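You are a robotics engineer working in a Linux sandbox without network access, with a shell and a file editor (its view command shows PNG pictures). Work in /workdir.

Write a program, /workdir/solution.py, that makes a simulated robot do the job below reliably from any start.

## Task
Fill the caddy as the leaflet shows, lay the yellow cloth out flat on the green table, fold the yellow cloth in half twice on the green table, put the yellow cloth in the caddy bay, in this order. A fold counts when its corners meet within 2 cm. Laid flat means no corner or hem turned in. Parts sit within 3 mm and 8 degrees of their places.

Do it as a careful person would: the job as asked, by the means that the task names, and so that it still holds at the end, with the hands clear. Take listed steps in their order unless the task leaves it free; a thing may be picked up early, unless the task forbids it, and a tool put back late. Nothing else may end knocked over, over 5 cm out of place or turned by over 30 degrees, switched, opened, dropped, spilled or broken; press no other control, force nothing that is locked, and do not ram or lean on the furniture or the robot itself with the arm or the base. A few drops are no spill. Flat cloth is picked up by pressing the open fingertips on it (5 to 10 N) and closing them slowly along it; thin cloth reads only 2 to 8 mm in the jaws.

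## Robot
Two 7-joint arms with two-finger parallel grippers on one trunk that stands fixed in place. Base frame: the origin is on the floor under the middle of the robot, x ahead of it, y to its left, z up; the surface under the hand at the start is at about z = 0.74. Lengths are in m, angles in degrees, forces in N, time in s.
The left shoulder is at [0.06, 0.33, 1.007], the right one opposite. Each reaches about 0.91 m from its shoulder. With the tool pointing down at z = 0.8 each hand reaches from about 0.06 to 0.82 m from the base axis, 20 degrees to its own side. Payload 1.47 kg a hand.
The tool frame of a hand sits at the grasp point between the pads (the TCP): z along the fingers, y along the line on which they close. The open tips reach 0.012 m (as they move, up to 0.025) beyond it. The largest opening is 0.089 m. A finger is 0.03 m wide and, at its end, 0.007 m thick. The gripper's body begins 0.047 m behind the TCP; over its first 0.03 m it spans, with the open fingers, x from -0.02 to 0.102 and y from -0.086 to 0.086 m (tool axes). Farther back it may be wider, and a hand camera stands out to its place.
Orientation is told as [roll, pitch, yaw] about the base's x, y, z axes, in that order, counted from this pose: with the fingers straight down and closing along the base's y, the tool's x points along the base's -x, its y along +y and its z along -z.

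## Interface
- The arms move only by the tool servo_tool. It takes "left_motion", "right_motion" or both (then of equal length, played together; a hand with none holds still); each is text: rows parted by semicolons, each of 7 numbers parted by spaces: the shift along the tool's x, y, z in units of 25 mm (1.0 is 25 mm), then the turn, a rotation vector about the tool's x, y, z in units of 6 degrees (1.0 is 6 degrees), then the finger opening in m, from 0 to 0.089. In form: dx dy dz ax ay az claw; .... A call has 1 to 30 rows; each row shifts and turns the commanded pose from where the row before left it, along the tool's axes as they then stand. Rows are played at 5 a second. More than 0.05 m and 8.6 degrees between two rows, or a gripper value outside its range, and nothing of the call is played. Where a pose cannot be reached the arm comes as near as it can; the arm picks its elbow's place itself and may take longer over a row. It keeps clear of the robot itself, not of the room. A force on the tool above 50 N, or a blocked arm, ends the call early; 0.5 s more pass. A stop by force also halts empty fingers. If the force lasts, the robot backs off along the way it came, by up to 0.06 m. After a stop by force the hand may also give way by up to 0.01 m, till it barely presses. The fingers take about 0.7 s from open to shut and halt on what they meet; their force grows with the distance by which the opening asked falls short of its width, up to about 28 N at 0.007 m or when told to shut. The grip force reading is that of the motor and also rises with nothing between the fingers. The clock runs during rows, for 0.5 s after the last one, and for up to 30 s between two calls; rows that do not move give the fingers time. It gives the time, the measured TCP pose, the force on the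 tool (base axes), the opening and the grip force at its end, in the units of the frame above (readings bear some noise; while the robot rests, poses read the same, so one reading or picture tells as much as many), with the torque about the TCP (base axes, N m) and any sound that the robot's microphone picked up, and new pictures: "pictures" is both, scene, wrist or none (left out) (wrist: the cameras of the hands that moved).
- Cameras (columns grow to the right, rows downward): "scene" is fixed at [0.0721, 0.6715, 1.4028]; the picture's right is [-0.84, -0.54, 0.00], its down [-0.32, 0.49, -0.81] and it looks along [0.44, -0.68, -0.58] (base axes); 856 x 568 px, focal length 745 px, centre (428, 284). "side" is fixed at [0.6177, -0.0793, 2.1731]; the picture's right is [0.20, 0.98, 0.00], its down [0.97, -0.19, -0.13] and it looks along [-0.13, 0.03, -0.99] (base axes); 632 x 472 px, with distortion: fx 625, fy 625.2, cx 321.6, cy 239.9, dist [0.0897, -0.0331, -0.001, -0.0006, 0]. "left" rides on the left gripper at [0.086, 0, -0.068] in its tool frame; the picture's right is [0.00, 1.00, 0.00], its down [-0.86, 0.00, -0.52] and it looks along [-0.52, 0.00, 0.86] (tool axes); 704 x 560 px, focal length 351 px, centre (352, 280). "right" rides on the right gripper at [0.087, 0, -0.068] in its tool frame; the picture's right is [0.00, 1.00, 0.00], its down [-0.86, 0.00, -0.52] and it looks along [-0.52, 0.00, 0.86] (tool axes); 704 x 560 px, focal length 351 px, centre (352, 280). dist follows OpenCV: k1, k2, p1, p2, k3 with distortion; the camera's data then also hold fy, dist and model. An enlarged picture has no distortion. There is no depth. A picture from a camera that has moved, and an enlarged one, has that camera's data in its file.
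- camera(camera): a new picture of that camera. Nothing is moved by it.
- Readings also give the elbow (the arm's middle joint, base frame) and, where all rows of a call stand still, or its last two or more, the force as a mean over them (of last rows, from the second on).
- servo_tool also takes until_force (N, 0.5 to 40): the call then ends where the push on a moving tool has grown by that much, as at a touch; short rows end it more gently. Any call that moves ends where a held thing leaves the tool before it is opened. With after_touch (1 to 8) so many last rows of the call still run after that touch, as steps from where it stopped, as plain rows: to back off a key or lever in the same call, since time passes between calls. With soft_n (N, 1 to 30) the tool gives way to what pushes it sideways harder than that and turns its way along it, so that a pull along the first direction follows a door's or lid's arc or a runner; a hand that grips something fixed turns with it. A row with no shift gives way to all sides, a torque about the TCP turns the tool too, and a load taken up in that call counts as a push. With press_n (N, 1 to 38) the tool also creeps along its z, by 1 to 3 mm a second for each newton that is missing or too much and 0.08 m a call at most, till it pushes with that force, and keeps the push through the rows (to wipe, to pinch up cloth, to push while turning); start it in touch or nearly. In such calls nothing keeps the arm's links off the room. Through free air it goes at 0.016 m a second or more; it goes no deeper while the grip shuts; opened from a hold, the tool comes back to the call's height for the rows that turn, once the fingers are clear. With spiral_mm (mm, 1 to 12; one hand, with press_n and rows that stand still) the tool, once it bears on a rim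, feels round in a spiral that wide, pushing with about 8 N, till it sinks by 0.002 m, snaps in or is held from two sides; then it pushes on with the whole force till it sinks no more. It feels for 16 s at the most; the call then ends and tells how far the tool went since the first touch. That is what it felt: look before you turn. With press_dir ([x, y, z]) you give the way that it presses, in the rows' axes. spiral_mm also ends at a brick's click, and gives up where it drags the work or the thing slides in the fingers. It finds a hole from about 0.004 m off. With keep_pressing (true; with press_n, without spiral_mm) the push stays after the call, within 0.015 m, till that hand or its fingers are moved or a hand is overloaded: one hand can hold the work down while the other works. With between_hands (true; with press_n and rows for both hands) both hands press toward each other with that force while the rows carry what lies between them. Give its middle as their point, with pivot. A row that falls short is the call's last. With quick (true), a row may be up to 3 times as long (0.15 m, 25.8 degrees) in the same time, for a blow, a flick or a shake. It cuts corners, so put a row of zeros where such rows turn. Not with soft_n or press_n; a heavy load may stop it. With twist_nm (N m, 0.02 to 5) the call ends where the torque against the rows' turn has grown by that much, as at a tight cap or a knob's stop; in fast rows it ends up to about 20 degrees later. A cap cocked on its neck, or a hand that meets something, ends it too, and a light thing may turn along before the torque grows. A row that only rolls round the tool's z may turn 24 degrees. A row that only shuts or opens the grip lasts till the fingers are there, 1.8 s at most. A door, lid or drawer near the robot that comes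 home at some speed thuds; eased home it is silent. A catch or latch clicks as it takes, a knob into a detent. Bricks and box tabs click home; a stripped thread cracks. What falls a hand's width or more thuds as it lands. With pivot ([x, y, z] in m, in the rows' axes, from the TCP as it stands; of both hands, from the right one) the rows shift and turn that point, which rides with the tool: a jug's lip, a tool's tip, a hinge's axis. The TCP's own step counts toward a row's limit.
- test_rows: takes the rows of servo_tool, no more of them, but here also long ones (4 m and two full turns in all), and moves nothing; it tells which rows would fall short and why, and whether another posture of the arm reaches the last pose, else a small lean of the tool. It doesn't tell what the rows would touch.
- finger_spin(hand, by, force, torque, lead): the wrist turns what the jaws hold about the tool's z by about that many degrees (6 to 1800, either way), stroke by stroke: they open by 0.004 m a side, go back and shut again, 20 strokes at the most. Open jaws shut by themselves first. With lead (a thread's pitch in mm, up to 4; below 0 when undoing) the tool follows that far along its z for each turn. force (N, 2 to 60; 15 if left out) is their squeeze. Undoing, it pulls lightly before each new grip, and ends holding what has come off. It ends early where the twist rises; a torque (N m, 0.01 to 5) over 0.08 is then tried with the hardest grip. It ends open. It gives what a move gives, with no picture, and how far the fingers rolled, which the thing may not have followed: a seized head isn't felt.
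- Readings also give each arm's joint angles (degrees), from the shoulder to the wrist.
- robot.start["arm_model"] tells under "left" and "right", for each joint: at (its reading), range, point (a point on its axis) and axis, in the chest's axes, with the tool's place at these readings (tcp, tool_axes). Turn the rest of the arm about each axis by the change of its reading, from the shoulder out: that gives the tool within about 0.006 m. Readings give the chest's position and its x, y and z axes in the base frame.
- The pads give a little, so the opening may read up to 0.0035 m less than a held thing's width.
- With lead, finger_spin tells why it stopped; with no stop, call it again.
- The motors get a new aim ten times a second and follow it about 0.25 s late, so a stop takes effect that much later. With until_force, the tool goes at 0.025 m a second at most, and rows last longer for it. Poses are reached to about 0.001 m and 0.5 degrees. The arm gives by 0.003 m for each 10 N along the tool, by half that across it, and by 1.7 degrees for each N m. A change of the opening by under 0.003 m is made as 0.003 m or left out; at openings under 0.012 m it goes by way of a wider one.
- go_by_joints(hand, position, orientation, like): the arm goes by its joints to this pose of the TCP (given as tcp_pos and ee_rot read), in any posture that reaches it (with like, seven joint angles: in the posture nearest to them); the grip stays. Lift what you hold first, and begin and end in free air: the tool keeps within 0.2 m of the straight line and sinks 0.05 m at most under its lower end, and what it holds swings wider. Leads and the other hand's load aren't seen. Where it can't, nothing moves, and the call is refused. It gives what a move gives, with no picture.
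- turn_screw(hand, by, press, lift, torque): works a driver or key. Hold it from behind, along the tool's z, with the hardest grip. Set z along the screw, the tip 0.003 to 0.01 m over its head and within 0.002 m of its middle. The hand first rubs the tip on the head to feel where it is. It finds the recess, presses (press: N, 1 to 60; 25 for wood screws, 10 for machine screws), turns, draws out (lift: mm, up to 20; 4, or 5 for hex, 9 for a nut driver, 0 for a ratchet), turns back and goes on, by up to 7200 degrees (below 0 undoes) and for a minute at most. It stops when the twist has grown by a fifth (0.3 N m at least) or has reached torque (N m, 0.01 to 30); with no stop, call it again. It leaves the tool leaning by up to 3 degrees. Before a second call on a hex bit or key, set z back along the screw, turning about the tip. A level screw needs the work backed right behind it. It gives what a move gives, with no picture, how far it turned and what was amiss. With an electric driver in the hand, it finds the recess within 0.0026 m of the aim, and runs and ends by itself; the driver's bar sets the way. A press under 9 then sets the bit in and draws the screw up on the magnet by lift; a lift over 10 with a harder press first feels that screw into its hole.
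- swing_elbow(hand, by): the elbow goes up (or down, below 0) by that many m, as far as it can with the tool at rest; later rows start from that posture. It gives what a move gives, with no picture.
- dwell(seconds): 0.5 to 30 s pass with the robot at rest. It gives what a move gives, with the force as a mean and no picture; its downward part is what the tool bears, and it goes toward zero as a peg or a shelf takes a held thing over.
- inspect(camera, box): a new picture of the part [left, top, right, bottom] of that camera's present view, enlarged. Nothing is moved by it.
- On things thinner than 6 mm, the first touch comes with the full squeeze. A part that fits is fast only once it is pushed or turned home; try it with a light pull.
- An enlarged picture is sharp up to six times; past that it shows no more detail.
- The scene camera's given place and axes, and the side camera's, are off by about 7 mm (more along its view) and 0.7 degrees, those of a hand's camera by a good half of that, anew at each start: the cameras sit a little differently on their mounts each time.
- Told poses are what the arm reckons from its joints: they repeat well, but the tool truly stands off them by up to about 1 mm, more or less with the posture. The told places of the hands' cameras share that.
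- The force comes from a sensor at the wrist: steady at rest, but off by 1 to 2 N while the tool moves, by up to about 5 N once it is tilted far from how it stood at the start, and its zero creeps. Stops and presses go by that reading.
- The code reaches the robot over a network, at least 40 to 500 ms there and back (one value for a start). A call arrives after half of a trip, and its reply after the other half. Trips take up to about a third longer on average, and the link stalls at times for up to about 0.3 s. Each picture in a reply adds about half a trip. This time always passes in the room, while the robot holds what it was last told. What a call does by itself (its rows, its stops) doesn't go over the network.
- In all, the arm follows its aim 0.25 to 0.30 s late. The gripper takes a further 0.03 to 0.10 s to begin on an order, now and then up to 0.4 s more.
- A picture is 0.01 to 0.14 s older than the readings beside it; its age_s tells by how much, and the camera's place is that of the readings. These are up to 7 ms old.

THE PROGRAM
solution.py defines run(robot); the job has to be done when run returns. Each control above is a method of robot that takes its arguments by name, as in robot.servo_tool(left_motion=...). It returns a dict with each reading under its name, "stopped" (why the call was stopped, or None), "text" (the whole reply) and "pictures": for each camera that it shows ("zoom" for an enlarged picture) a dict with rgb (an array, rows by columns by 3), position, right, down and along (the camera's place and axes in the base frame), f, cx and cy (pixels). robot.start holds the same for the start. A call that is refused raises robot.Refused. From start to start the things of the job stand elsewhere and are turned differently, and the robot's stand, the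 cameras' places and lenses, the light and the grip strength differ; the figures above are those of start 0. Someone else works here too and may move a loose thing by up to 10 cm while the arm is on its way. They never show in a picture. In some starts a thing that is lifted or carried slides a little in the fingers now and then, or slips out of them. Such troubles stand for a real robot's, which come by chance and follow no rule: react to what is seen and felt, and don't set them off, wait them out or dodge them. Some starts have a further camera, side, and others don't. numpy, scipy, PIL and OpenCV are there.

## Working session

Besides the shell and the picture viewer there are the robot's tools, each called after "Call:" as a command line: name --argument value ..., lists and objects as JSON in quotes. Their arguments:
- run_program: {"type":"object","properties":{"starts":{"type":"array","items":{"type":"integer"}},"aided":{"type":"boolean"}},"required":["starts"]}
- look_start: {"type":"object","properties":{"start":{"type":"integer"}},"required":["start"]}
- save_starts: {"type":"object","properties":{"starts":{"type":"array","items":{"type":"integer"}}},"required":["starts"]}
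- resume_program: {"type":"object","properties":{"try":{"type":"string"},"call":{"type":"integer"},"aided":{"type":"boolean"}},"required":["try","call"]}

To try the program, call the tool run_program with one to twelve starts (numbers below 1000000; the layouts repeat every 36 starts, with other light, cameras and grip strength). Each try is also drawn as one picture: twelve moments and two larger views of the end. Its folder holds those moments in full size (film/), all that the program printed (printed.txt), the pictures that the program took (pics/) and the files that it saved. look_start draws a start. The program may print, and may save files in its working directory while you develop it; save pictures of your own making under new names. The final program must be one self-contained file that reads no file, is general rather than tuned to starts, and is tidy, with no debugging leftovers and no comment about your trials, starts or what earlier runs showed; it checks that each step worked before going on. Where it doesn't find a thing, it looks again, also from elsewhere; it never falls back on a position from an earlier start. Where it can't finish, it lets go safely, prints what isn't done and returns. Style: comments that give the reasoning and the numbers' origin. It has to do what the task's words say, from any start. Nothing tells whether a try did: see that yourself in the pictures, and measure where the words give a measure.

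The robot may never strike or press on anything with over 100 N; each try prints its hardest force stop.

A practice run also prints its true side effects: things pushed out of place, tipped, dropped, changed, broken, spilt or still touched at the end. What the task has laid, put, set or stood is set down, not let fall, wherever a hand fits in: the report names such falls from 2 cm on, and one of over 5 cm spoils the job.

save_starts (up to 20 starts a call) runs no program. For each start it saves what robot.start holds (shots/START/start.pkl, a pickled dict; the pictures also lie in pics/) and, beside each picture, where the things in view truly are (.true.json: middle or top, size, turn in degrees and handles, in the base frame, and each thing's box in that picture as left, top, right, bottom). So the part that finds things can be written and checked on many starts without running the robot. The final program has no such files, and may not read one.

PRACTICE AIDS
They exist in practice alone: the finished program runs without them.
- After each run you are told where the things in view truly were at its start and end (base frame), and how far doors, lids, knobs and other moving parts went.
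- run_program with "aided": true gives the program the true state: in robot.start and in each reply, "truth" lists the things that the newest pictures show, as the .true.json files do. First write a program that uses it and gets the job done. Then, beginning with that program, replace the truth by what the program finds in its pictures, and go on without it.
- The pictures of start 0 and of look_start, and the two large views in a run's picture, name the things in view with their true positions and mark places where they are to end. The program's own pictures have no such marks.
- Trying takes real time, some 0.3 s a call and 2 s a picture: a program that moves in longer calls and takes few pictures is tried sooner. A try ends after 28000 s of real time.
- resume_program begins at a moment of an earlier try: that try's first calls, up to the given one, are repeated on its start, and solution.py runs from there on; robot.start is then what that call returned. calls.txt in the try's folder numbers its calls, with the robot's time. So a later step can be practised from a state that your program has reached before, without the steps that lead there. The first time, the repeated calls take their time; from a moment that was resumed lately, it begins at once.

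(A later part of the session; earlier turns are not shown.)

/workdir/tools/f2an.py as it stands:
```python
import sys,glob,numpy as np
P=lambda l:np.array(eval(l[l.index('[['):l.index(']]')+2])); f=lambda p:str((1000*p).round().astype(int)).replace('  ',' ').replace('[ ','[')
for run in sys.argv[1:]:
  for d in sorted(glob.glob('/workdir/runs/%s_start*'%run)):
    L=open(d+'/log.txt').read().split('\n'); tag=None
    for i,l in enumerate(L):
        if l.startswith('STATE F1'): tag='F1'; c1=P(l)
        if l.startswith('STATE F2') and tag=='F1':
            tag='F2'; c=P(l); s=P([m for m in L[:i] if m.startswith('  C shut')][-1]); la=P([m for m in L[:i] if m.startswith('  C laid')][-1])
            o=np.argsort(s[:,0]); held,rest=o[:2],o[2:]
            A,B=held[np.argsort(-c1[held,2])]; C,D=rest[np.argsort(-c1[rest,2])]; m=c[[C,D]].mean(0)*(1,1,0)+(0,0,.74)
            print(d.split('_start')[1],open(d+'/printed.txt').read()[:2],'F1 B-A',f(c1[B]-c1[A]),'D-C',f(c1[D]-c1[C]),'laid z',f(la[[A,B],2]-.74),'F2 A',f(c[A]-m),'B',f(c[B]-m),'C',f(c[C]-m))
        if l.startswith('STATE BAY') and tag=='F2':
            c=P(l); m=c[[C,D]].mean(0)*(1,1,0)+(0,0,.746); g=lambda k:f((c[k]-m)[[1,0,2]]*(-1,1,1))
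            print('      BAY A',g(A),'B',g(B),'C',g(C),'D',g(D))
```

Call:
run_program --starts '[37,52,71,58,65,68,39,43,46,48,60,69]' --aided true

```text
start 37: the program ran to its end; ended at 921 s after 484 calls; force stops 0; side effects: none; picture: runs/051_start37/film.png
truly, at the start (base frame, m): black cream jar middle [0.573, -0.269, 0.765], turned -172.0 degrees; brown cream jar middle [0.263, -0.174, 0.765], turned 69.0 degrees; red cream jar middle [0.678, -0.154, 0.765], turned 44.0 degrees; round dauber middle [0.604, -0.112, 0.775], turned 142.0 degrees; small cleaner bottle middle [0.417, -0.19, 0.796], turned -79.0 degrees; proofing spray can middle [0.48, -0.108, 0.801], turned 58.0 degrees; suede rubber pack middle [0.312, -0.285, 0.77], turned -115.0 degrees; lace pack middle [0.336, -0.128, 0.776], turned -49.0 degrees; yellow cloth middle [0.51, 0.366, 0.76], its own corners [[0.557, 0.44, 0.741], [0.567, 0.345, 0.741], [0.588, 0.327, 0.741], [0.411, 0.407, 0.741]], 21% lying open; green table top [0.57, 0.23, 0.74], turned -90.0 degrees; caddy bay top [0.373, 0.09, 0.746], turned -90.0 degrees; wooden caddy middle [0.43, 0.09, 0.758], turned -90.0 degrees; leaflet middle [0.763, 0.126, 0.873], turned -92.0 degrees
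truly, at the end (base frame, m): black cream jar middle [0.492, 0.183, 0.781], turned -91.0 degrees; brown cream jar middle [0.492, 0.121, 0.781], turned -140.0 degrees; red cream jar middle [0.492, 0.059, 0.781], turned 114.0 degrees; round dauber middle [0.494, -0.002, 0.791], turned 142.0 degrees; small cleaner bottle middle [0.555, 0.182, 0.806], turned -79.0 degrees; proofing spray can middle [0.554, 0.121, 0.811], turned 58.0 degrees; suede rubber pack middle [0.554, 0.059, 0.78], turned 90.0 degrees; lace pack middle [0.554, -0.001, 0.786], turned -90.0 degrees; yellow cloth middle [0.368, 0.087, 0.75], its own corners [[0.439, 0.017, 0.752], [0.442, 0.023, 0.753], [0.443, 0.027, 0.759], [0.439, 0.019, 0.75]], 26% lying open; green table top [0.57, 0.23, 0.74], turned -90.0 degrees; caddy bay top [0.373, 0.09, 0.746], turned -90.0 degrees
V1 filled 277 21 45 89 s92 s93 s96 38 71 97 s98 i98 F1 3/8 (6) w2.7 F2 8 (6) M0 t-0.6 w4.9 BAY 12 (9) M7 t-0.9 [] DONE 920

start 52: the program ran to its end; ended at 1151 s after 608 calls; force stops 0; side effects: none; picture: runs/051_start52/film.png
truly, at the start (base frame, m): black cream jar middle [0.62, -0.311, 0.765], turned 138.0 degrees; brown cream jar middle [0.313, -0.379, 0.765], turned -138.0 degrees; red cream jar middle [0.526, -0.342, 0.765], turned 27.0 degrees; round dauber middle [0.496, -0.411, 0.775], turned 161.0 degrees; small cleaner bottle middle [0.62, -0.107, 0.796], turned -67.0 degrees; proofing spray can middle [0.348, -0.241, 0.801], turned -41.0 degrees; suede rubber pack middle [0.577, -0.187, 0.77], turned -162.0 degrees; lace pack middle [0.463, -0.207, 0.776], turned -102.0 degrees; yellow cloth middle [0.432, 0.283, 0.761], its own corners [[0.475, 0.357, 0.751], [0.493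, 0.262, 0.741], [0.501, 0.239, 0.754], [0.307, 0.302, 0.741]], 22% lying open; green table top [0.57, 0.13, 0.74], turned -90.0 degrees; caddy bay top [0.372, -0.01, 0.746], turned -90.0 degrees; wooden caddy middle [0.43, -0.01, 0.758], turned -90.0 degrees; leaflet middle [0.762, -0.034, 0.873], turned -90.0 degrees
truly, at the end (base frame, m): black cream jar middle [0.493, 0.082, 0.781], turned -142.0 degrees; brown cream jar middle [0.493, 0.021, 0.781], turned -138.0 degrees; red cream jar middle [0.494, -0.041, 0.781], turned 70.0 degrees; round dauber middle [0.493, -0.103, 0.791], turned 161.0 degrees; small cleaner bottle middle [0.555, 0.081, 0.806], turned -67.0 degrees; proofing spray can middle [0.555, 0.021, 0.811], turned -41.0 degrees; suede rubber pack middle [0.555, -0.041, 0.78], turned 90.0 degrees; lace pack middle [0.554, -0.101, 0.786], turned -90.0 degrees; yellow cloth middle [0.497, 0.314, 0.742], its own corners [[0.343, 0.454, 0.744], [0.633, 0.467, 0.752], [0.651, 0.176, 0.751], [0.373, 0.174, 0.741]], 98% lying open; green table top [0.57, 0.13, 0.74], turned -90.0 degrees; caddy bay top [0.372, -0.01, 0.746], turned -90.0 degrees; wooden caddy middle [0.43, -0.01, 0.758], turned -90.0 degrees; leaflet middle [0.762, -0.034, 0.873], turned -90.0 degrees
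V0 filled 271 22 33 48 48 83 s83 92 s94 s95 91 s93 s93 89 s97 s98 i98 97 time

start 71: the program ran to its end; ended at 633 s after 414 calls; force stops 0; side effects: none; picture: runs/051_start71/film.png
truly, at the start (base frame, m): black cream jar middle [0.671, -0.326, 0.765], turned -100.0 degrees; brown cream jar middle [0.341, -0.381, 0.765], turned 180.0 degrees; red cream jar middle [0.564, -0.375, 0.765], turned 120.0 degrees; round dauber middle [0.284, -0.235, 0.775], turned -167.0 degrees; small cleaner bottle middle [0.528, -0.194, 0.796], turned 161.0 degrees; proofing spray can middle [0.479, -0.277, 0.801], turned 79.0 degrees; suede rubber pack middle [0.332, -0.303, 0.77], turned -46.0 degrees; lace pack middle [0.369, -0.191, 0.776], turned -135.0 degrees; yellow cloth middle [0.428, 0.387, 0.762], its own corners [[0.504, 0.431, 0.743], [0.465, 0.35, 0.741], [0.485, 0.332, 0.756], [0.346, 0.49, 0.744]], 20% lying open; green table top [0.57, 0.13, 0.74], turned -90.0 degrees; caddy bay top [0.372, -0.01, 0.746], turned -90.0 degrees; wooden caddy middle [0.43, -0.01, 0.758], turned -90.0 degrees
truly, at the end (base frame, m): black cream jar middle [0.493, 0.082, 0.781], turned -20.0 degrees; brown cream jar middle [0.493, 0.021, 0.781], turned -130.0 degrees; red cream jar middle [0.494, -0.04, 0.781], turned 160.0 degrees; round dauber middle [0.492, -0.102, 0.791], turned -167.0 degrees; small cleaner bottle middle [0.554, 0.081, 0.806], turned 161.0 degrees; proofing spray can middle [0.554, 0.021, 0.811], turned 79.0 degrees; suede rubber pack middle [0.554, -0.04, 0.78], turned 90.0 degrees; lace pack middle [0.554, -0.102, 0.786], turned 90.0 degrees; yellow cloth middle [0.367, -0.012, 0.75], its own corners [[0.435,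 -0.086, 0.749], [0.424, -0.074, 0.747], [0.438, -0.078, 0.756], [0.433, -0.082, 0.752]], 27% lying open; green table top [0.57, 0.13, 0.74], turned -90.0 degrees; caddy bay top [0.372, -0.01, 0.746], turned -90.0 degrees
V1 filled 223 20 54 83 s92 s98 i98 F1 4/8 (7) w2.9 F2 9 (3) M0 t-0.9 w6.1 BAY 18 (15) M6 t-1.1 [] DONE 633

start 58: the program ran to its end; ended at 622 s after 391 calls; force stops 0; side effects: none; picture: runs/051_start58/film.png
truly, at the start (base frame, m): black cream jar middle [0.585, -0.49, 0.765], turned -153.0 degrees; brown cream jar middle [0.725, -0.497, 0.765], turned 105.0 degrees; red cream jar middle [0.623, -0.571, 0.765], turned -126.0 degrees; round dauber middle [0.512, -0.527, 0.775], turned -57.0 degrees; small cleaner bottle middle [0.662, -0.657, 0.796], turned -3.0 degrees; proofing spray can middle [0.822, -0.448, 0.801], turned -92.0 degrees; suede rubber pack middle [0.603, -0.694, 0.77], turned -98.0 degrees; lace pack middle [0.548, -0.618, 0.776], turned 26.0 degrees; yellow cloth middle [0.606, 0.038, 0.762], its own corners [[0.681, 0.099, 0.759], [0.646, -0.001, 0.741], [0.658, -0.017, 0.748], [0.503, 0.118, 0.741]], 21% lying open; green table top [0.77, -0.17, 0.74], turned -90.0 degrees; caddy bay top [0.572, -0.31, 0.746], turned -90.0 degrees; wooden caddy middle [0.63, -0.31, 0.758], turned -90.0 degrees
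truly, at the end (base frame, m): black cream jar middle [0.694, -0.217, 0.781], turned -73.0 degrees; brown cream jar middle [0.694, -0.278, 0.781], turned -24.0 degrees; red cream jar middle [0.693, -0.34, 0.781], turned -126.0 degrees; round dauber middle [0.692, -0.403, 0.791], turned -57.0 degrees; small cleaner bottle middle [0.754, -0.218, 0.806], turned -3.0 degrees; proofing spray can middle [0.755, -0.279, 0.811], turned -72.0 degrees; suede rubber pack middle [0.755, -0.34, 0.78], turned -90.0 degrees; lace pack middle [0.753, -0.402, 0.786], turned 90.0 degrees; yellow cloth middle [0.578, -0.285, 0.75], its own corners [[0.632, -0.346, 0.768], [0.644, -0.358, 0.747], [0.643, -0.357, 0.75], [0.638, -0.359, 0.757]], 26% lying open; green table top [0.77, -0.17, 0.74], turned -90.0 degrees; caddy bay top [0.573, -0.31, 0.746], turned -90.0 degrees
V0 ! suede pack stopped in row 4 (right hand): the held thing left the tool; the commanded pose is now the measured one filled 236 21 44 60 98 i100 F1 2/3 (3) w2.4 F2 18 (11) M0 t-0.3 w4.3 BAY 27 (17) M14 t0.0 [] DONE 622

start 65: the program ran to its end; ended at 1151 s after 718 calls; force stops 0; side effects: none; picture: runs/051_start65/film.png
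truly, at the start (base frame, m): black cream jar middle [0.779, -0.397, 0.765], turned 149.0 degrees; brown cream jar middle [0.521, -0.452, 0.765], turned -72.0 degrees; red cream jar middle [0.554, -0.534, 0.765], turned 7.0 degrees; round dauber middle [0.598, -0.386, 0.775], turned 52.0 degrees; small cleaner bottle middle [0.576, -0.606, 0.796], turned 82.0 degrees; proofing spray can middle [0.756, -0.494, 0.801], turned -158.0 degrees; suede rubber pack middle [0.425, -0.405, 0.77], turned 76.0 degrees; lace pack middle [0.358, -0.479, 0.776], turned 53.0 degrees; yellow cloth middle [0.538, 0.152, 0.761], its own corners [[0.639, 0.181, 0.761], [0.58, 0.102, 0.743], [0.574, 0.086, 0.741], [0.479, 0.257, 0.741]], 23% lying open; green table top [0.67, -0.07, 0.74], turned -90.0 degrees; caddy bay top [0.472, -0.21, 0.746], turned -90.0 degrees; wooden caddy middle [0.53, -0.21, 0.758], turned -90.0 degrees; leaflet middle [0.819, -0.128, 0.873], turned -89.0 degrees
truly, at the end (base frame, m): black cream jar middle [0.593, -0.117, 0.781], turned -101.0 degrees; brown cream jar middle [0.592, -0.179, 0.781], turned -22.0 degrees; red cream jar middle [0.592, -0.241, 0.781], turned 48.0 degrees; round dauber middle [0.593, -0.302, 0.791], turned 52.0 degrees; small cleaner bottle middle [0.654, -0.118, 0.806], turned 82.0 degrees; proofing spray can middle [0.654, -0.179, 0.811], turned -158.0 degrees; suede rubber pack middle [0.654, -0.24, 0.78], turned -90.0 degrees; lace pack middle [0.654, -0.303, 0.786], turned 90.0 degrees; yellow cloth middle [0.504, 0.109, 0.742], its own corners [[0.362, -0.034, 0.755], [0.36, 0.253, 0.747], [0.654, 0.253, 0.741], [0.65, -0.035, 0.745]], 99% lying open; green table top [0.67, -0.07, 0.74], turned -90.0 degrees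; caddy bay top [0.472, -0.21, 0.746], turned -90.0 degrees; wooden caddy middle [0.53, -0.21, 0.758], turned -90.0 degrees
V1 ! black jar it was not found ! black jar it was not found ! black jar it was not found ! black jar it was not found filled 310 23 29 36 47 89 s96 s96 97 s97 i99 F1 6/9 (9) w2.9 F2 17 (13) M14 t0.3 w4.8 BAY 26 (24) M22 t-0.4 !! ers have come apart in the bay 26 50 79 s80 97 s99 time

start 68: the program ran to its end; ended at 1151 s after 570 calls; force stops 0; side effects: shine cloth is still touched; picture: runs/051_start68/film.png
truly, at the start (base frame, m): black cream jar middle [0.839, -0.334, 0.765], turned 25.0 degrees; brown cream jar middle [0.637, -0.324, 0.765], turned -114.0 degrees; red cream jar middle [0.483, -0.365, 0.765], turned 21.0 degrees; round dauber middle [0.665, -0.235, 0.775], turned 143.0 degrees; small cleaner bottle middle [0.58, -0.211, 0.796], turned 49.0 degrees; proofing spray can middle [0.748, -0.24, 0.801], turned -146.0 degrees; suede rubber pack middle [0.672, -0.407, 0.77], turned -102.0 degrees; lace pack middle [0.5, -0.267, 0.776], turned -67.0 degrees; yellow cloth middle [0.625, 0.32, 0.759], its own corners [[0.703, 0.343, 0.759], [0.649, 0.287, 0.741], [0.668, 0.262, 0.741], [0.555, 0.417, 0.741]], 21% lying open; green table top [0.77, 0.13, 0.74], turned -90.0 degrees; caddy bay top [0.572, -0.01, 0.746], turned -90.0 degrees; wooden caddy middle [0.63, -0.01, 0.758], turned -90.0 degrees
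truly, at the end (base frame, m): black cream jar middle [0.68, 0.046, 0.781], turned 50.0 degrees; brown cream jar middle [0.689, -0.015, 0.781], turned -45.0 degrees; red cream jar middle [0.699, -0.075, 0.781], turned 63.0 degrees; round dauber middle [0.71, -0.136, 0.791], turned 154.0 degrees; small cleaner bottle middle [0.74, 0.057, 0.806], turned 41.0 degrees; proofing spray can middle [0.75, -0.003, 0.811], turned -144.0 degrees; suede rubber pack middle [0.76, -0.065, 0.78], turned 99.0 degrees; lace pack middle [0.77, -0.126, 0.786], turned -80.0 degrees; yellow cloth middle [0.606, 0.27, 0.746], its own corners [[0.743, 0.134, 0.757], [0.492, 0.111, 0.746], [0.46, 0.404, 0.746], [0.718, 0.429, 0.751]], 88% lying open; green table top [0.77, 0.13, 0.74], turned -90.0 degrees; caddy bay top [0.576, -0.064, 0.746], turned -81.0 degrees; wooden caddy middle [0.633, -0.055, 0.758], turned -81.0 degrees; leaflet middle [0.95, -0.04, 0.873], turned -91.0 degrees
V0 filled 341 21 49 55 85 s98 86 s98 91 s97 91 s93 s94 98 s99 i99 time

start 39: the program ran to its end; ended at 762 s after 417 calls; force stops 0; side effects: none; picture: runs/051_start39/film.png
truly, at the start (base frame, m): black cream jar middle [0.785, -0.209, 0.765], turned 72.0 degrees; brown cream jar middle [0.391, -0.19, 0.765], turned -124.0 degrees; red cream jar middle [0.455, -0.28, 0.765], turned 36.0 degrees; round dauber middle [0.661, -0.313, 0.775], turned -100.0 degrees; small cleaner bottle middle [0.661, -0.138, 0.796], turned -85.0 degrees; proofing spray can middle [0.466, -0.183, 0.801], turned 43.0 degrees; suede rubber pack middle [0.584, -0.277, 0.77], turned -149.0 degrees; lace pack middle [0.601, -0.185, 0.776], turned 95.0 degrees; yellow cloth middle [0.6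, 0.43, 0.759], its own corners [[0.675, 0.483, 0.744], [0.644, 0.382, 0.742], [0.642, 0.367, 0.742], [0.534, 0.533, 0.741]], 22% lying open; green table top [0.67, 0.18, 0.74], turned -90.0 degrees; caddy bay top [0.473, 0.04, 0.746], turned -90.0 degrees; wooden caddy middle [0.53, 0.04, 0.758], turned -90.0 degrees; leaflet middle [0.838, 0.078, 0.873], turned -92.0 degrees
truly, at the end (base frame, m): black cream jar middle [0.593, 0.131, 0.781], turned 72.0 degrees; brown cream jar middle [0.593, 0.07, 0.781], turned -99.0 degrees; red cream jar middle [0.592, 0.009, 0.781], turned 37.0 degrees; round dauber middle [0.592, -0.052, 0.791], turned -100.0 degrees; small cleaner bottle middle [0.654, 0.132, 0.806], turned -85.0 degrees; proofing spray can middle [0.722, 0.032, 0.759], turned 178.0 degrees; suede rubber pack middle [0.654, 0.009, 0.78], turned 90.0 degrees; lace pack middle [0.655, -0.052, 0.786], turned 90.0 degrees; yellow cloth middle [0.469, 0.043, 0.75], its own corners [[0.536, -0.032, 0.747], [0.538, -0.026, 0.752], [0.538, -0.031, 0.753], [0.537, -0.017, 0.761]], 27% lying open; green table top [0.67, 0.18, 0.74], turned -90.0 degrees; caddy bay top [0.473, 0.04, 0.746], turned -90.0 degrees
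V1 ! red jar stopped in row 1 (right hand): the held thing left the tool; the commanded pose is now the measured one filled 279 22 42 53 88 s98 i99 F1 4/6 (5) w2.8 F2 15 (4) M10 t-0.4 w5.3 BAY 21 (15) M12 t0.1 ['the spray can is not in the caddy: it does not show in its hole'] DONE 762

start 43: the program ran to its end; ended at 669 s after 420 calls; force stops 0; side effects: none; picture: runs/051_start43/film.png
truly, at the start (base frame, m): black cream jar middle [0.753, -0.417, 0.765], turned -43.0 degrees; brown cream jar middle [0.573, -0.312, 0.765], turned 8.0 degrees; red cream jar middle [0.492, -0.282, 0.765], turned -3.0 degrees; round dauber middle [0.656, -0.288, 0.775], turned 33.0 degrees; small cleaner bottle middle [0.624, -0.225, 0.796], turned 40.0 degrees; proofing spray can middle [0.725, -0.269, 0.801], turned -159.0 degrees; suede rubber pack middle [0.466, -0.369, 0.77], turned -104.0 degrees; lace pack middle [0.74, -0.342, 0.776], turned 3.0 degrees; yellow cloth middle [0.527, 0.28, 0.763], its own corners [[0.587, 0.342, 0.75], [0.581, 0.257, 0.742], [0.591, 0.266, 0.742], [0.407, 0.335, 0.747]], 21% lying open; green table top [0.72, 0.08, 0.74], turned -90.0 degrees; caddy bay top [0.522, -0.06, 0.746], turned -90.0 degrees; wooden caddy middle [0.58, -0.06, 0.758], turned -90.0 degrees
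truly, at the end (base frame, m): black cream jar middle [0.643, 0.033, 0.781], turned 36.0 degrees; brown cream jar middle [0.642, -0.03, 0.781], turned 58.0 degrees; red cream jar middle [0.644, -0.091, 0.781], turned 37.0 degrees; round dauber middle [0.642, -0.153, 0.791], turned 33.0 degrees; small cleaner bottle middle [0.704, 0.032, 0.806], turned 20.0 degrees; proofing spray can middle [0.705, -0.03, 0.811], turned -159.0 degrees; suede rubber pack middle [0.704, -0.09, 0.78], turned 90.0 degrees; lace pack middle [0.703, -0.154, 0.786], turned -90.0 degrees; yellow cloth middle [0.515, -0.058, 0.75], its own corners [[0.583, -0.12, 0.766], [0.59, -0.125, 0.747], [0.587, -0.125, 0.749], [0.585, -0.128, 0.755]], 27% lying open; green table top [0.72, 0.08, 0.74], turned -90.0 degrees; caddy bay top [0.522, -0.06, 0.746], turned -90.0 degrees
V1 filled 221 21 38 68 89 s97 i98 F1 2/6 (4) w2.8 F2 23 (9) M0 t-0.6 w4.8 BAY 22 (8) M7 t-0.3 [] DONE 669

start 46: the program ran to its end; ended at 739 s after 446 calls; force stops 0; side effects: none; picture: runs/051_start46/film.png
truly, at the start (base frame, m): black cream jar middle [0.67, -0.421, 0.765], turned 136.0 degrees; brown cream jar middle [0.455, -0.289, 0.765], turned 56.0 degrees; red cream jar middle [0.367, -0.279, 0.765], turned -143.0 degrees; round dauber middle [0.576, -0.37, 0.775], turned -34.0 degrees; small cleaner bottle middle [0.685, -0.349, 0.796], turned 38.0 degrees; proofing spray can middle [0.499, -0.412, 0.801], turned -108.0 degrees; suede rubber pack middle [0.624, -0.289, 0.77], turned -96.0 degrees; lace pack middle [0.443, -0.351, 0.776], turned -164.0 degrees; yellow cloth middle [0.523, 0.193, 0.76], its own corners [[0.569, 0.258, 0.755], [0.576, 0.184, 0.742], [0.587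, 0.166, 0.748], [0.406, 0.228, 0.741]], 21% lying open; green table top [0.67, 0.03, 0.74], turned -90.0 degrees; caddy bay top [0.472, -0.11, 0.746], turned -90.0 degrees; wooden caddy middle [0.53, -0.11, 0.758], turned -90.0 degrees; leaflet middle [0.804, -0.041, 0.873], turned -89.0 degrees
truly, at the end (base frame, m): black cream jar middle [0.592, -0.018, 0.781], turned -144.0 degrees; brown cream jar middle [0.593, -0.079, 0.781], turned 106.0 degrees; red cream jar middle [0.593, -0.141, 0.781], turned -103.0 degrees; round dauber middle [0.592, -0.201, 0.791], turned -34.0 degrees; small cleaner bottle middle [0.654, -0.017, 0.806], turned 38.0 degrees; proofing spray can middle [0.654, -0.079, 0.811], turned -108.0 degrees; suede rubber pack middle [0.654, -0.14, 0.78], turned 90.0 degrees; lace pack middle [0.654, -0.202, 0.786], turned 90.0 degrees; yellow cloth middle [0.463, -0.11, 0.75], its own corners [[0.538, -0.17, 0.755], [0.522, -0.167, 0.747], [0.536, -0.176, 0.754], [0.536, -0.172, 0.754]], 26% lying open; green table top [0.67, 0.03, 0.74], turned -90.0 degrees; caddy bay top [0.472, -0.11, 0.746], turned -90.0 degrees
V0 filled 220 21 35 56 66 73 99 s100 i98 F1 7/8 (8) w2.8 F2 10 (5) M0 t-1.1 w4.4 BAY 21 (10) M7 t-0.7 [] DONE 739

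start 48: the program ran to its end; ended at 838 s after 428 calls; force stops 0; side effects: none; picture: runs/051_start48/film.png
truly, at the start (base frame, m): black cream jar middle [0.804, -0.425, 0.765], turned 168.0 degrees; brown cream jar middle [0.54, -0.301, 0.765], turned 88.0 degrees; red cream jar middle [0.636, -0.335, 0.765], turned 30.0 degrees; round dauber middle [0.474, -0.336, 0.775], turned -173.0 degrees; small cleaner bottle middle [0.404, -0.414, 0.796], turned -71.0 degrees; proofing spray can middle [0.554, -0.459, 0.801], turned -133.0 degrees; suede rubber pack middle [0.46, -0.446, 0.77], turned 75.0 degrees; lace pack middle [0.703, -0.272, 0.776], turned 176.0 degrees; yellow cloth middle [0.628, 0.207, 0.759], its own corners [[0.697, 0.29, 0.748], [0.675, 0.187, 0.741], [0.687, 0.128, 0.742], [0.52, 0.276, 0.741]], 27% lying open; green table top [0.67, 0.03, 0.74], turned -90.0 degrees; caddy bay top [0.472, -0.11, 0.746], turned -90.0 degrees; wooden caddy middle [0.53, -0.11, 0.758], turned -90.0 degrees
truly, at the end (base frame, m): black cream jar middle [0.593, -0.017, 0.781], turned 168.0 degrees; brown cream jar middle [0.593, -0.079, 0.781], turned 108.0 degrees; red cream jar middle [0.593, -0.141, 0.781], turned 70.0 degrees; round dauber middle [0.592, -0.202, 0.791], turned -173.0 degrees; small cleaner bottle middle [0.654, -0.017, 0.806], turned -69.0 degrees; proofing spray can middle [0.654, -0.079, 0.811], turned -133.0 degrees; suede rubber pack middle [0.654, -0.142, 0.78], turned -90.0 degrees; lace pack middle [0.655, -0.202, 0.786], turned 90.0 degrees; yellow cloth middle [0.468, -0.111, 0.75], its own corners [[0.541, -0.176, 0.753], [0.527, -0.166, 0.747], [0.542, -0.167, 0.763], [0.542, -0.173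, 0.753]], 26% lying open; green table top [0.67, 0.03, 0.74], turned -90.0 degrees; caddy bay top [0.472, -0.11, 0.746], turned -90.0 degrees
V0 filled 293 27 34 69 94 s99 s99 i98 F1 7/9 (5) w2.9 F2 16 (1) M0 t-0.6 w4.9 BAY 26 (12) M8 t-1.5 [] DONE 838

start 60: the program ran to its end; ended at 1151 s after 675 calls; force stops 0; side effects: none; picture: runs/051_start60/film.png
truly, at the start (base frame, m): black cream jar middle [0.789, -0.265, 0.765], turned 133.0 degrees; brown cream jar middle [0.389, -0.227, 0.765], turned -92.0 degrees; red cream jar middle [0.378, -0.135, 0.765], turned 68.0 degrees; round dauber middle [0.547, -0.195, 0.775], turned 102.0 degrees; small cleaner bottle middle [0.621, -0.143, 0.796], turned 103.0 degrees; proofing spray can middle [0.407, -0.337, 0.801], turned 54.0 degrees; suede rubber pack middle [0.575, -0.323, 0.77], turned 0.0 degrees; lace pack middle [0.453, -0.156, 0.776], turned -151.0 degrees; yellow cloth middle [0.541, 0.348, 0.763], its own corners [[0.621, 0.357, 0.767], [0.576, 0.298, 0.741], [0.576, 0.291, 0.752], [0.47, 0.448, 0.741]], 21% lying open; green table top [0.67, 0.18, 0.74], turned -90.0 degrees; caddy bay top [0.472, 0.04, 0.746], turned -90.0 degrees; wooden caddy middle [0.53, 0.04, 0.758], turned -90.0 degrees
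truly, at the end (base frame, m): black cream jar middle [0.593, 0.132, 0.781], turned -178.0 degrees; brown cream jar middle [0.594, 0.071, 0.781], turned 167.0 degrees; red cream jar middle [0.593, 0.01, 0.781], turned 108.0 degrees; round dauber middle [0.594, -0.052, 0.791], turned 102.0 degrees; small cleaner bottle middle [0.655, 0.133, 0.806], turned 103.0 degrees; proofing spray can middle [0.655, 0.071, 0.811], turned 54.0 degrees; suede rubber pack middle [0.655, 0.01, 0.78], turned -90.0 degrees; lace pack middle [0.655, -0.053, 0.786], turned 90.0 degrees; yellow cloth middle [0.548, 0.334, 0.742], its own corners [[0.388, 0.397, 0.743], [0.434, 0.17, 0.748], [0.712, 0.222, 0.753], [0.681, 0.453, 0.741]], 87% lying open; green table top [0.67, 0.18, 0.74], turned -90.0 degrees; caddy bay top [0.473, 0.04, 0.746], turned -90.0 degrees; wooden caddy middle [0.53, 0.04, 0.758], turned -90.0 degrees
V0 ! black jar it is not where it was ! black jar it is not where it was filled 250 21 41 62 98 s99 i99 F1 2/5 (4) w10.9 w3.1 F2 23 (17) M14 t1.4 !! of the second fold do not meet 27 52 82 s82 98 s99 99 s100 i99 F1 18/26 (25) !!  of the first fold do not meet 52 50 51 87 time

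start 69: the program ran to its end; ended at 1116 s after 609 calls; force stops 0; side effects: none; picture: runs/051_start69/film.png
truly, at the start (base frame, m): black cream jar middle [0.526, -0.316, 0.765], turned 177.0 degrees; brown cream jar middle [0.752, -0.35, 0.765], turned 61.0 degrees; red cream jar middle [0.567, -0.442, 0.765], turned 176.0 degrees; round dauber middle [0.831, -0.243, 0.775], turned -57.0 degrees; small cleaner bottle middle [0.522, -0.172, 0.796], turned -77.0 degrees; proofing spray can middle [0.405, -0.18, 0.801], turned 60.0 degrees; suede rubber pack middle [0.68, -0.324, 0.77], turned -97.0 degrees; lace pack middle [0.741, -0.206, 0.776], turned 148.0 degrees; yellow cloth middle [0.53, 0.315, 0.76], its own corners [[0.601, 0.367, 0.762], [0.584, 0.271, 0.741], [0.58, 0.253, 0.744], [0.446, 0.408, 0.741]], 22% lying open; green table top [0.67, 0.13, 0.74], turned -90.0 degrees; caddy bay top [0.472, -0.01, 0.746], turned -90.0 degrees; wooden caddy middle [0.53, -0.01, 0.758], turned -90.0 degrees
truly, at the end (base frame, m): black cream jar middle [0.592, 0.082, 0.781], turned -103.0 degrees; brown cream jar middle [0.593, 0.021, 0.781], turned 111.0 degrees; red cream jar middle [0.593, -0.04, 0.781], turned -144.0 degrees; round dauber middle [0.593, -0.102, 0.791], turned -57.0 degrees; small cleaner bottle middle [0.654, 0.081, 0.806], turned -77.0 degrees; proofing spray can middle [0.654, 0.021, 0.811], turned 60.0 degrees; suede rubber pack middle [0.654, -0.04, 0.78], turned 90.0 degrees; lace pack middle [0.654, -0.102, 0.786], turned 90.0 degrees; yellow cloth middle [0.463, -0.009, 0.75], its own corners [[0.53, -0.079, 0.75], [0.534, -0.079, 0.755], [0.531, -0.074, 0.764], [0.527, -0.082, 0.75]],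 26% lying open; green table top [0.67, 0.13, 0.74], turned -90.0 degrees; caddy bay top [0.472, -0.01, 0.746], turned -90.0 degrees
V1 filled 252 22 38 67 80 s92 s98 87 s96 s95 81 s82 97 s98 i99 F1 2/2 (2) w2.7 F2 20 (6) M0 t-0.4 w4.8 BAY 17 (7) M0 t-0.8 [] DONE 1116
```

```bash
cd /workdir && ls runs | tail -15 && wc -l src/*.py && python3 tools/f2an.py 051
```

```text
050_start31
050_start32
050_start5
051_start37
051_start39
051_start43
051_start46
051_start48
051_start52
051_start58
051_start60
051_start65
051_start68
051_start69
051_start71
   318 src/10_core.py
    50 src/20_see.py
   160 src/30_caddy.py
   204 src/40_parts.py
   148 src/50_bench.py
   348 src/60_fill.py
   124 src/70_cloth.py
   530 src/80_handle.py
   335 src/85_fold.py
    70 src/88_job.py
    93 src/dbg.py
     4 src/layouts.py
  2384 total
37 V1 F1 B-A [0 -6 -5] D-C [1 -2 -2] laid z [23 28] F2 A [4 -2 7] B [5 -1 10] C [1 0 7]
      BAY A [-6 4 9] B [-8 4 13] C [1 0 8] D [-1 0 5]
39 V1 F1 B-A [1 3 -3] D-C [0 5 -4] laid z [31 33] F2 A [11 1 7] B [-1 -2 16] C [-2 0 6]
      BAY A [1 1 9] B [-12  0 16] C [-3 1 6] D [3 -1 1]
43 V1 F1 B-A [1 -4 -5] D-C [1 0 -2] laid z [30 34] F2 A [9 -2 9] B [7 -6 22] C [0 1 3]
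      BAY A [3 -3 10] B [-6 -5 22] C [1 -1 3] D [-1 1 1]
46 V0 F1 B-A [1 -8 -1] D-C [2 -1 -7] laid z [20 29] F2 A [1 0 9] B [5 -2 10] C [1 0 7]
      BAY A [-1 4 18] B [-2 6 20] C [2 4 18] D [-1 -4 1]
48 V0 F1 B-A [-2 -5 -4] D-C [-1 2 -9] laid z [27 33] F2 A [4 -2 5] B [1 -1 17] C [0 0 3]
      BAY A [-1 7 16] B [-6 6 24] C [2 5 16] D [-1 -5 1]
58 V0 F1 B-A [2 -2 -2] D-C [1 0 -2] laid z [33 31] F2 A [13 -1 5] B [8 -7 16] C [0 0 3]
      BAY A [2 -5 11] B [-12 -11 22] C [-1 0 4] D [1 1 1]
60 V0 F1 B-A [-1 0 -2] D-C [0 4 -3] laid z [29 40] F2 A [19 -5 9] B [11 -10 19] C [-2 1 3]
65 V1 F1 B-A [-5 7 0] D-C [1 6 -1] laid z [35 23] F2 A [4 -2 15] B [-10  1 12] C [-2 1 2]
      BAY A [-7 -3 16] B [-20  4 12] C [-3 1 3] D [3 -1 1]
69 V1 F1 B-A [0 -1 -2] D-C [2 0 -1] laid z [31 30] F2 A [10 -1 11] B [5 -4 20] C [0 0 3]
      BAY A [-1 4 11] B [-5 2 19] C [-2 1 3] D [2 -1 3]
71 V1 F1 B-A [-2 -7 -3] D-C [0 -3 -2] laid z [20 27] F2 A [1 -5 4] B [2 -1 9] C [1 0 3]
      BAY A [2 4 6] B [-2 9 11] C [6 6 3] D [-6 -6 1]
```

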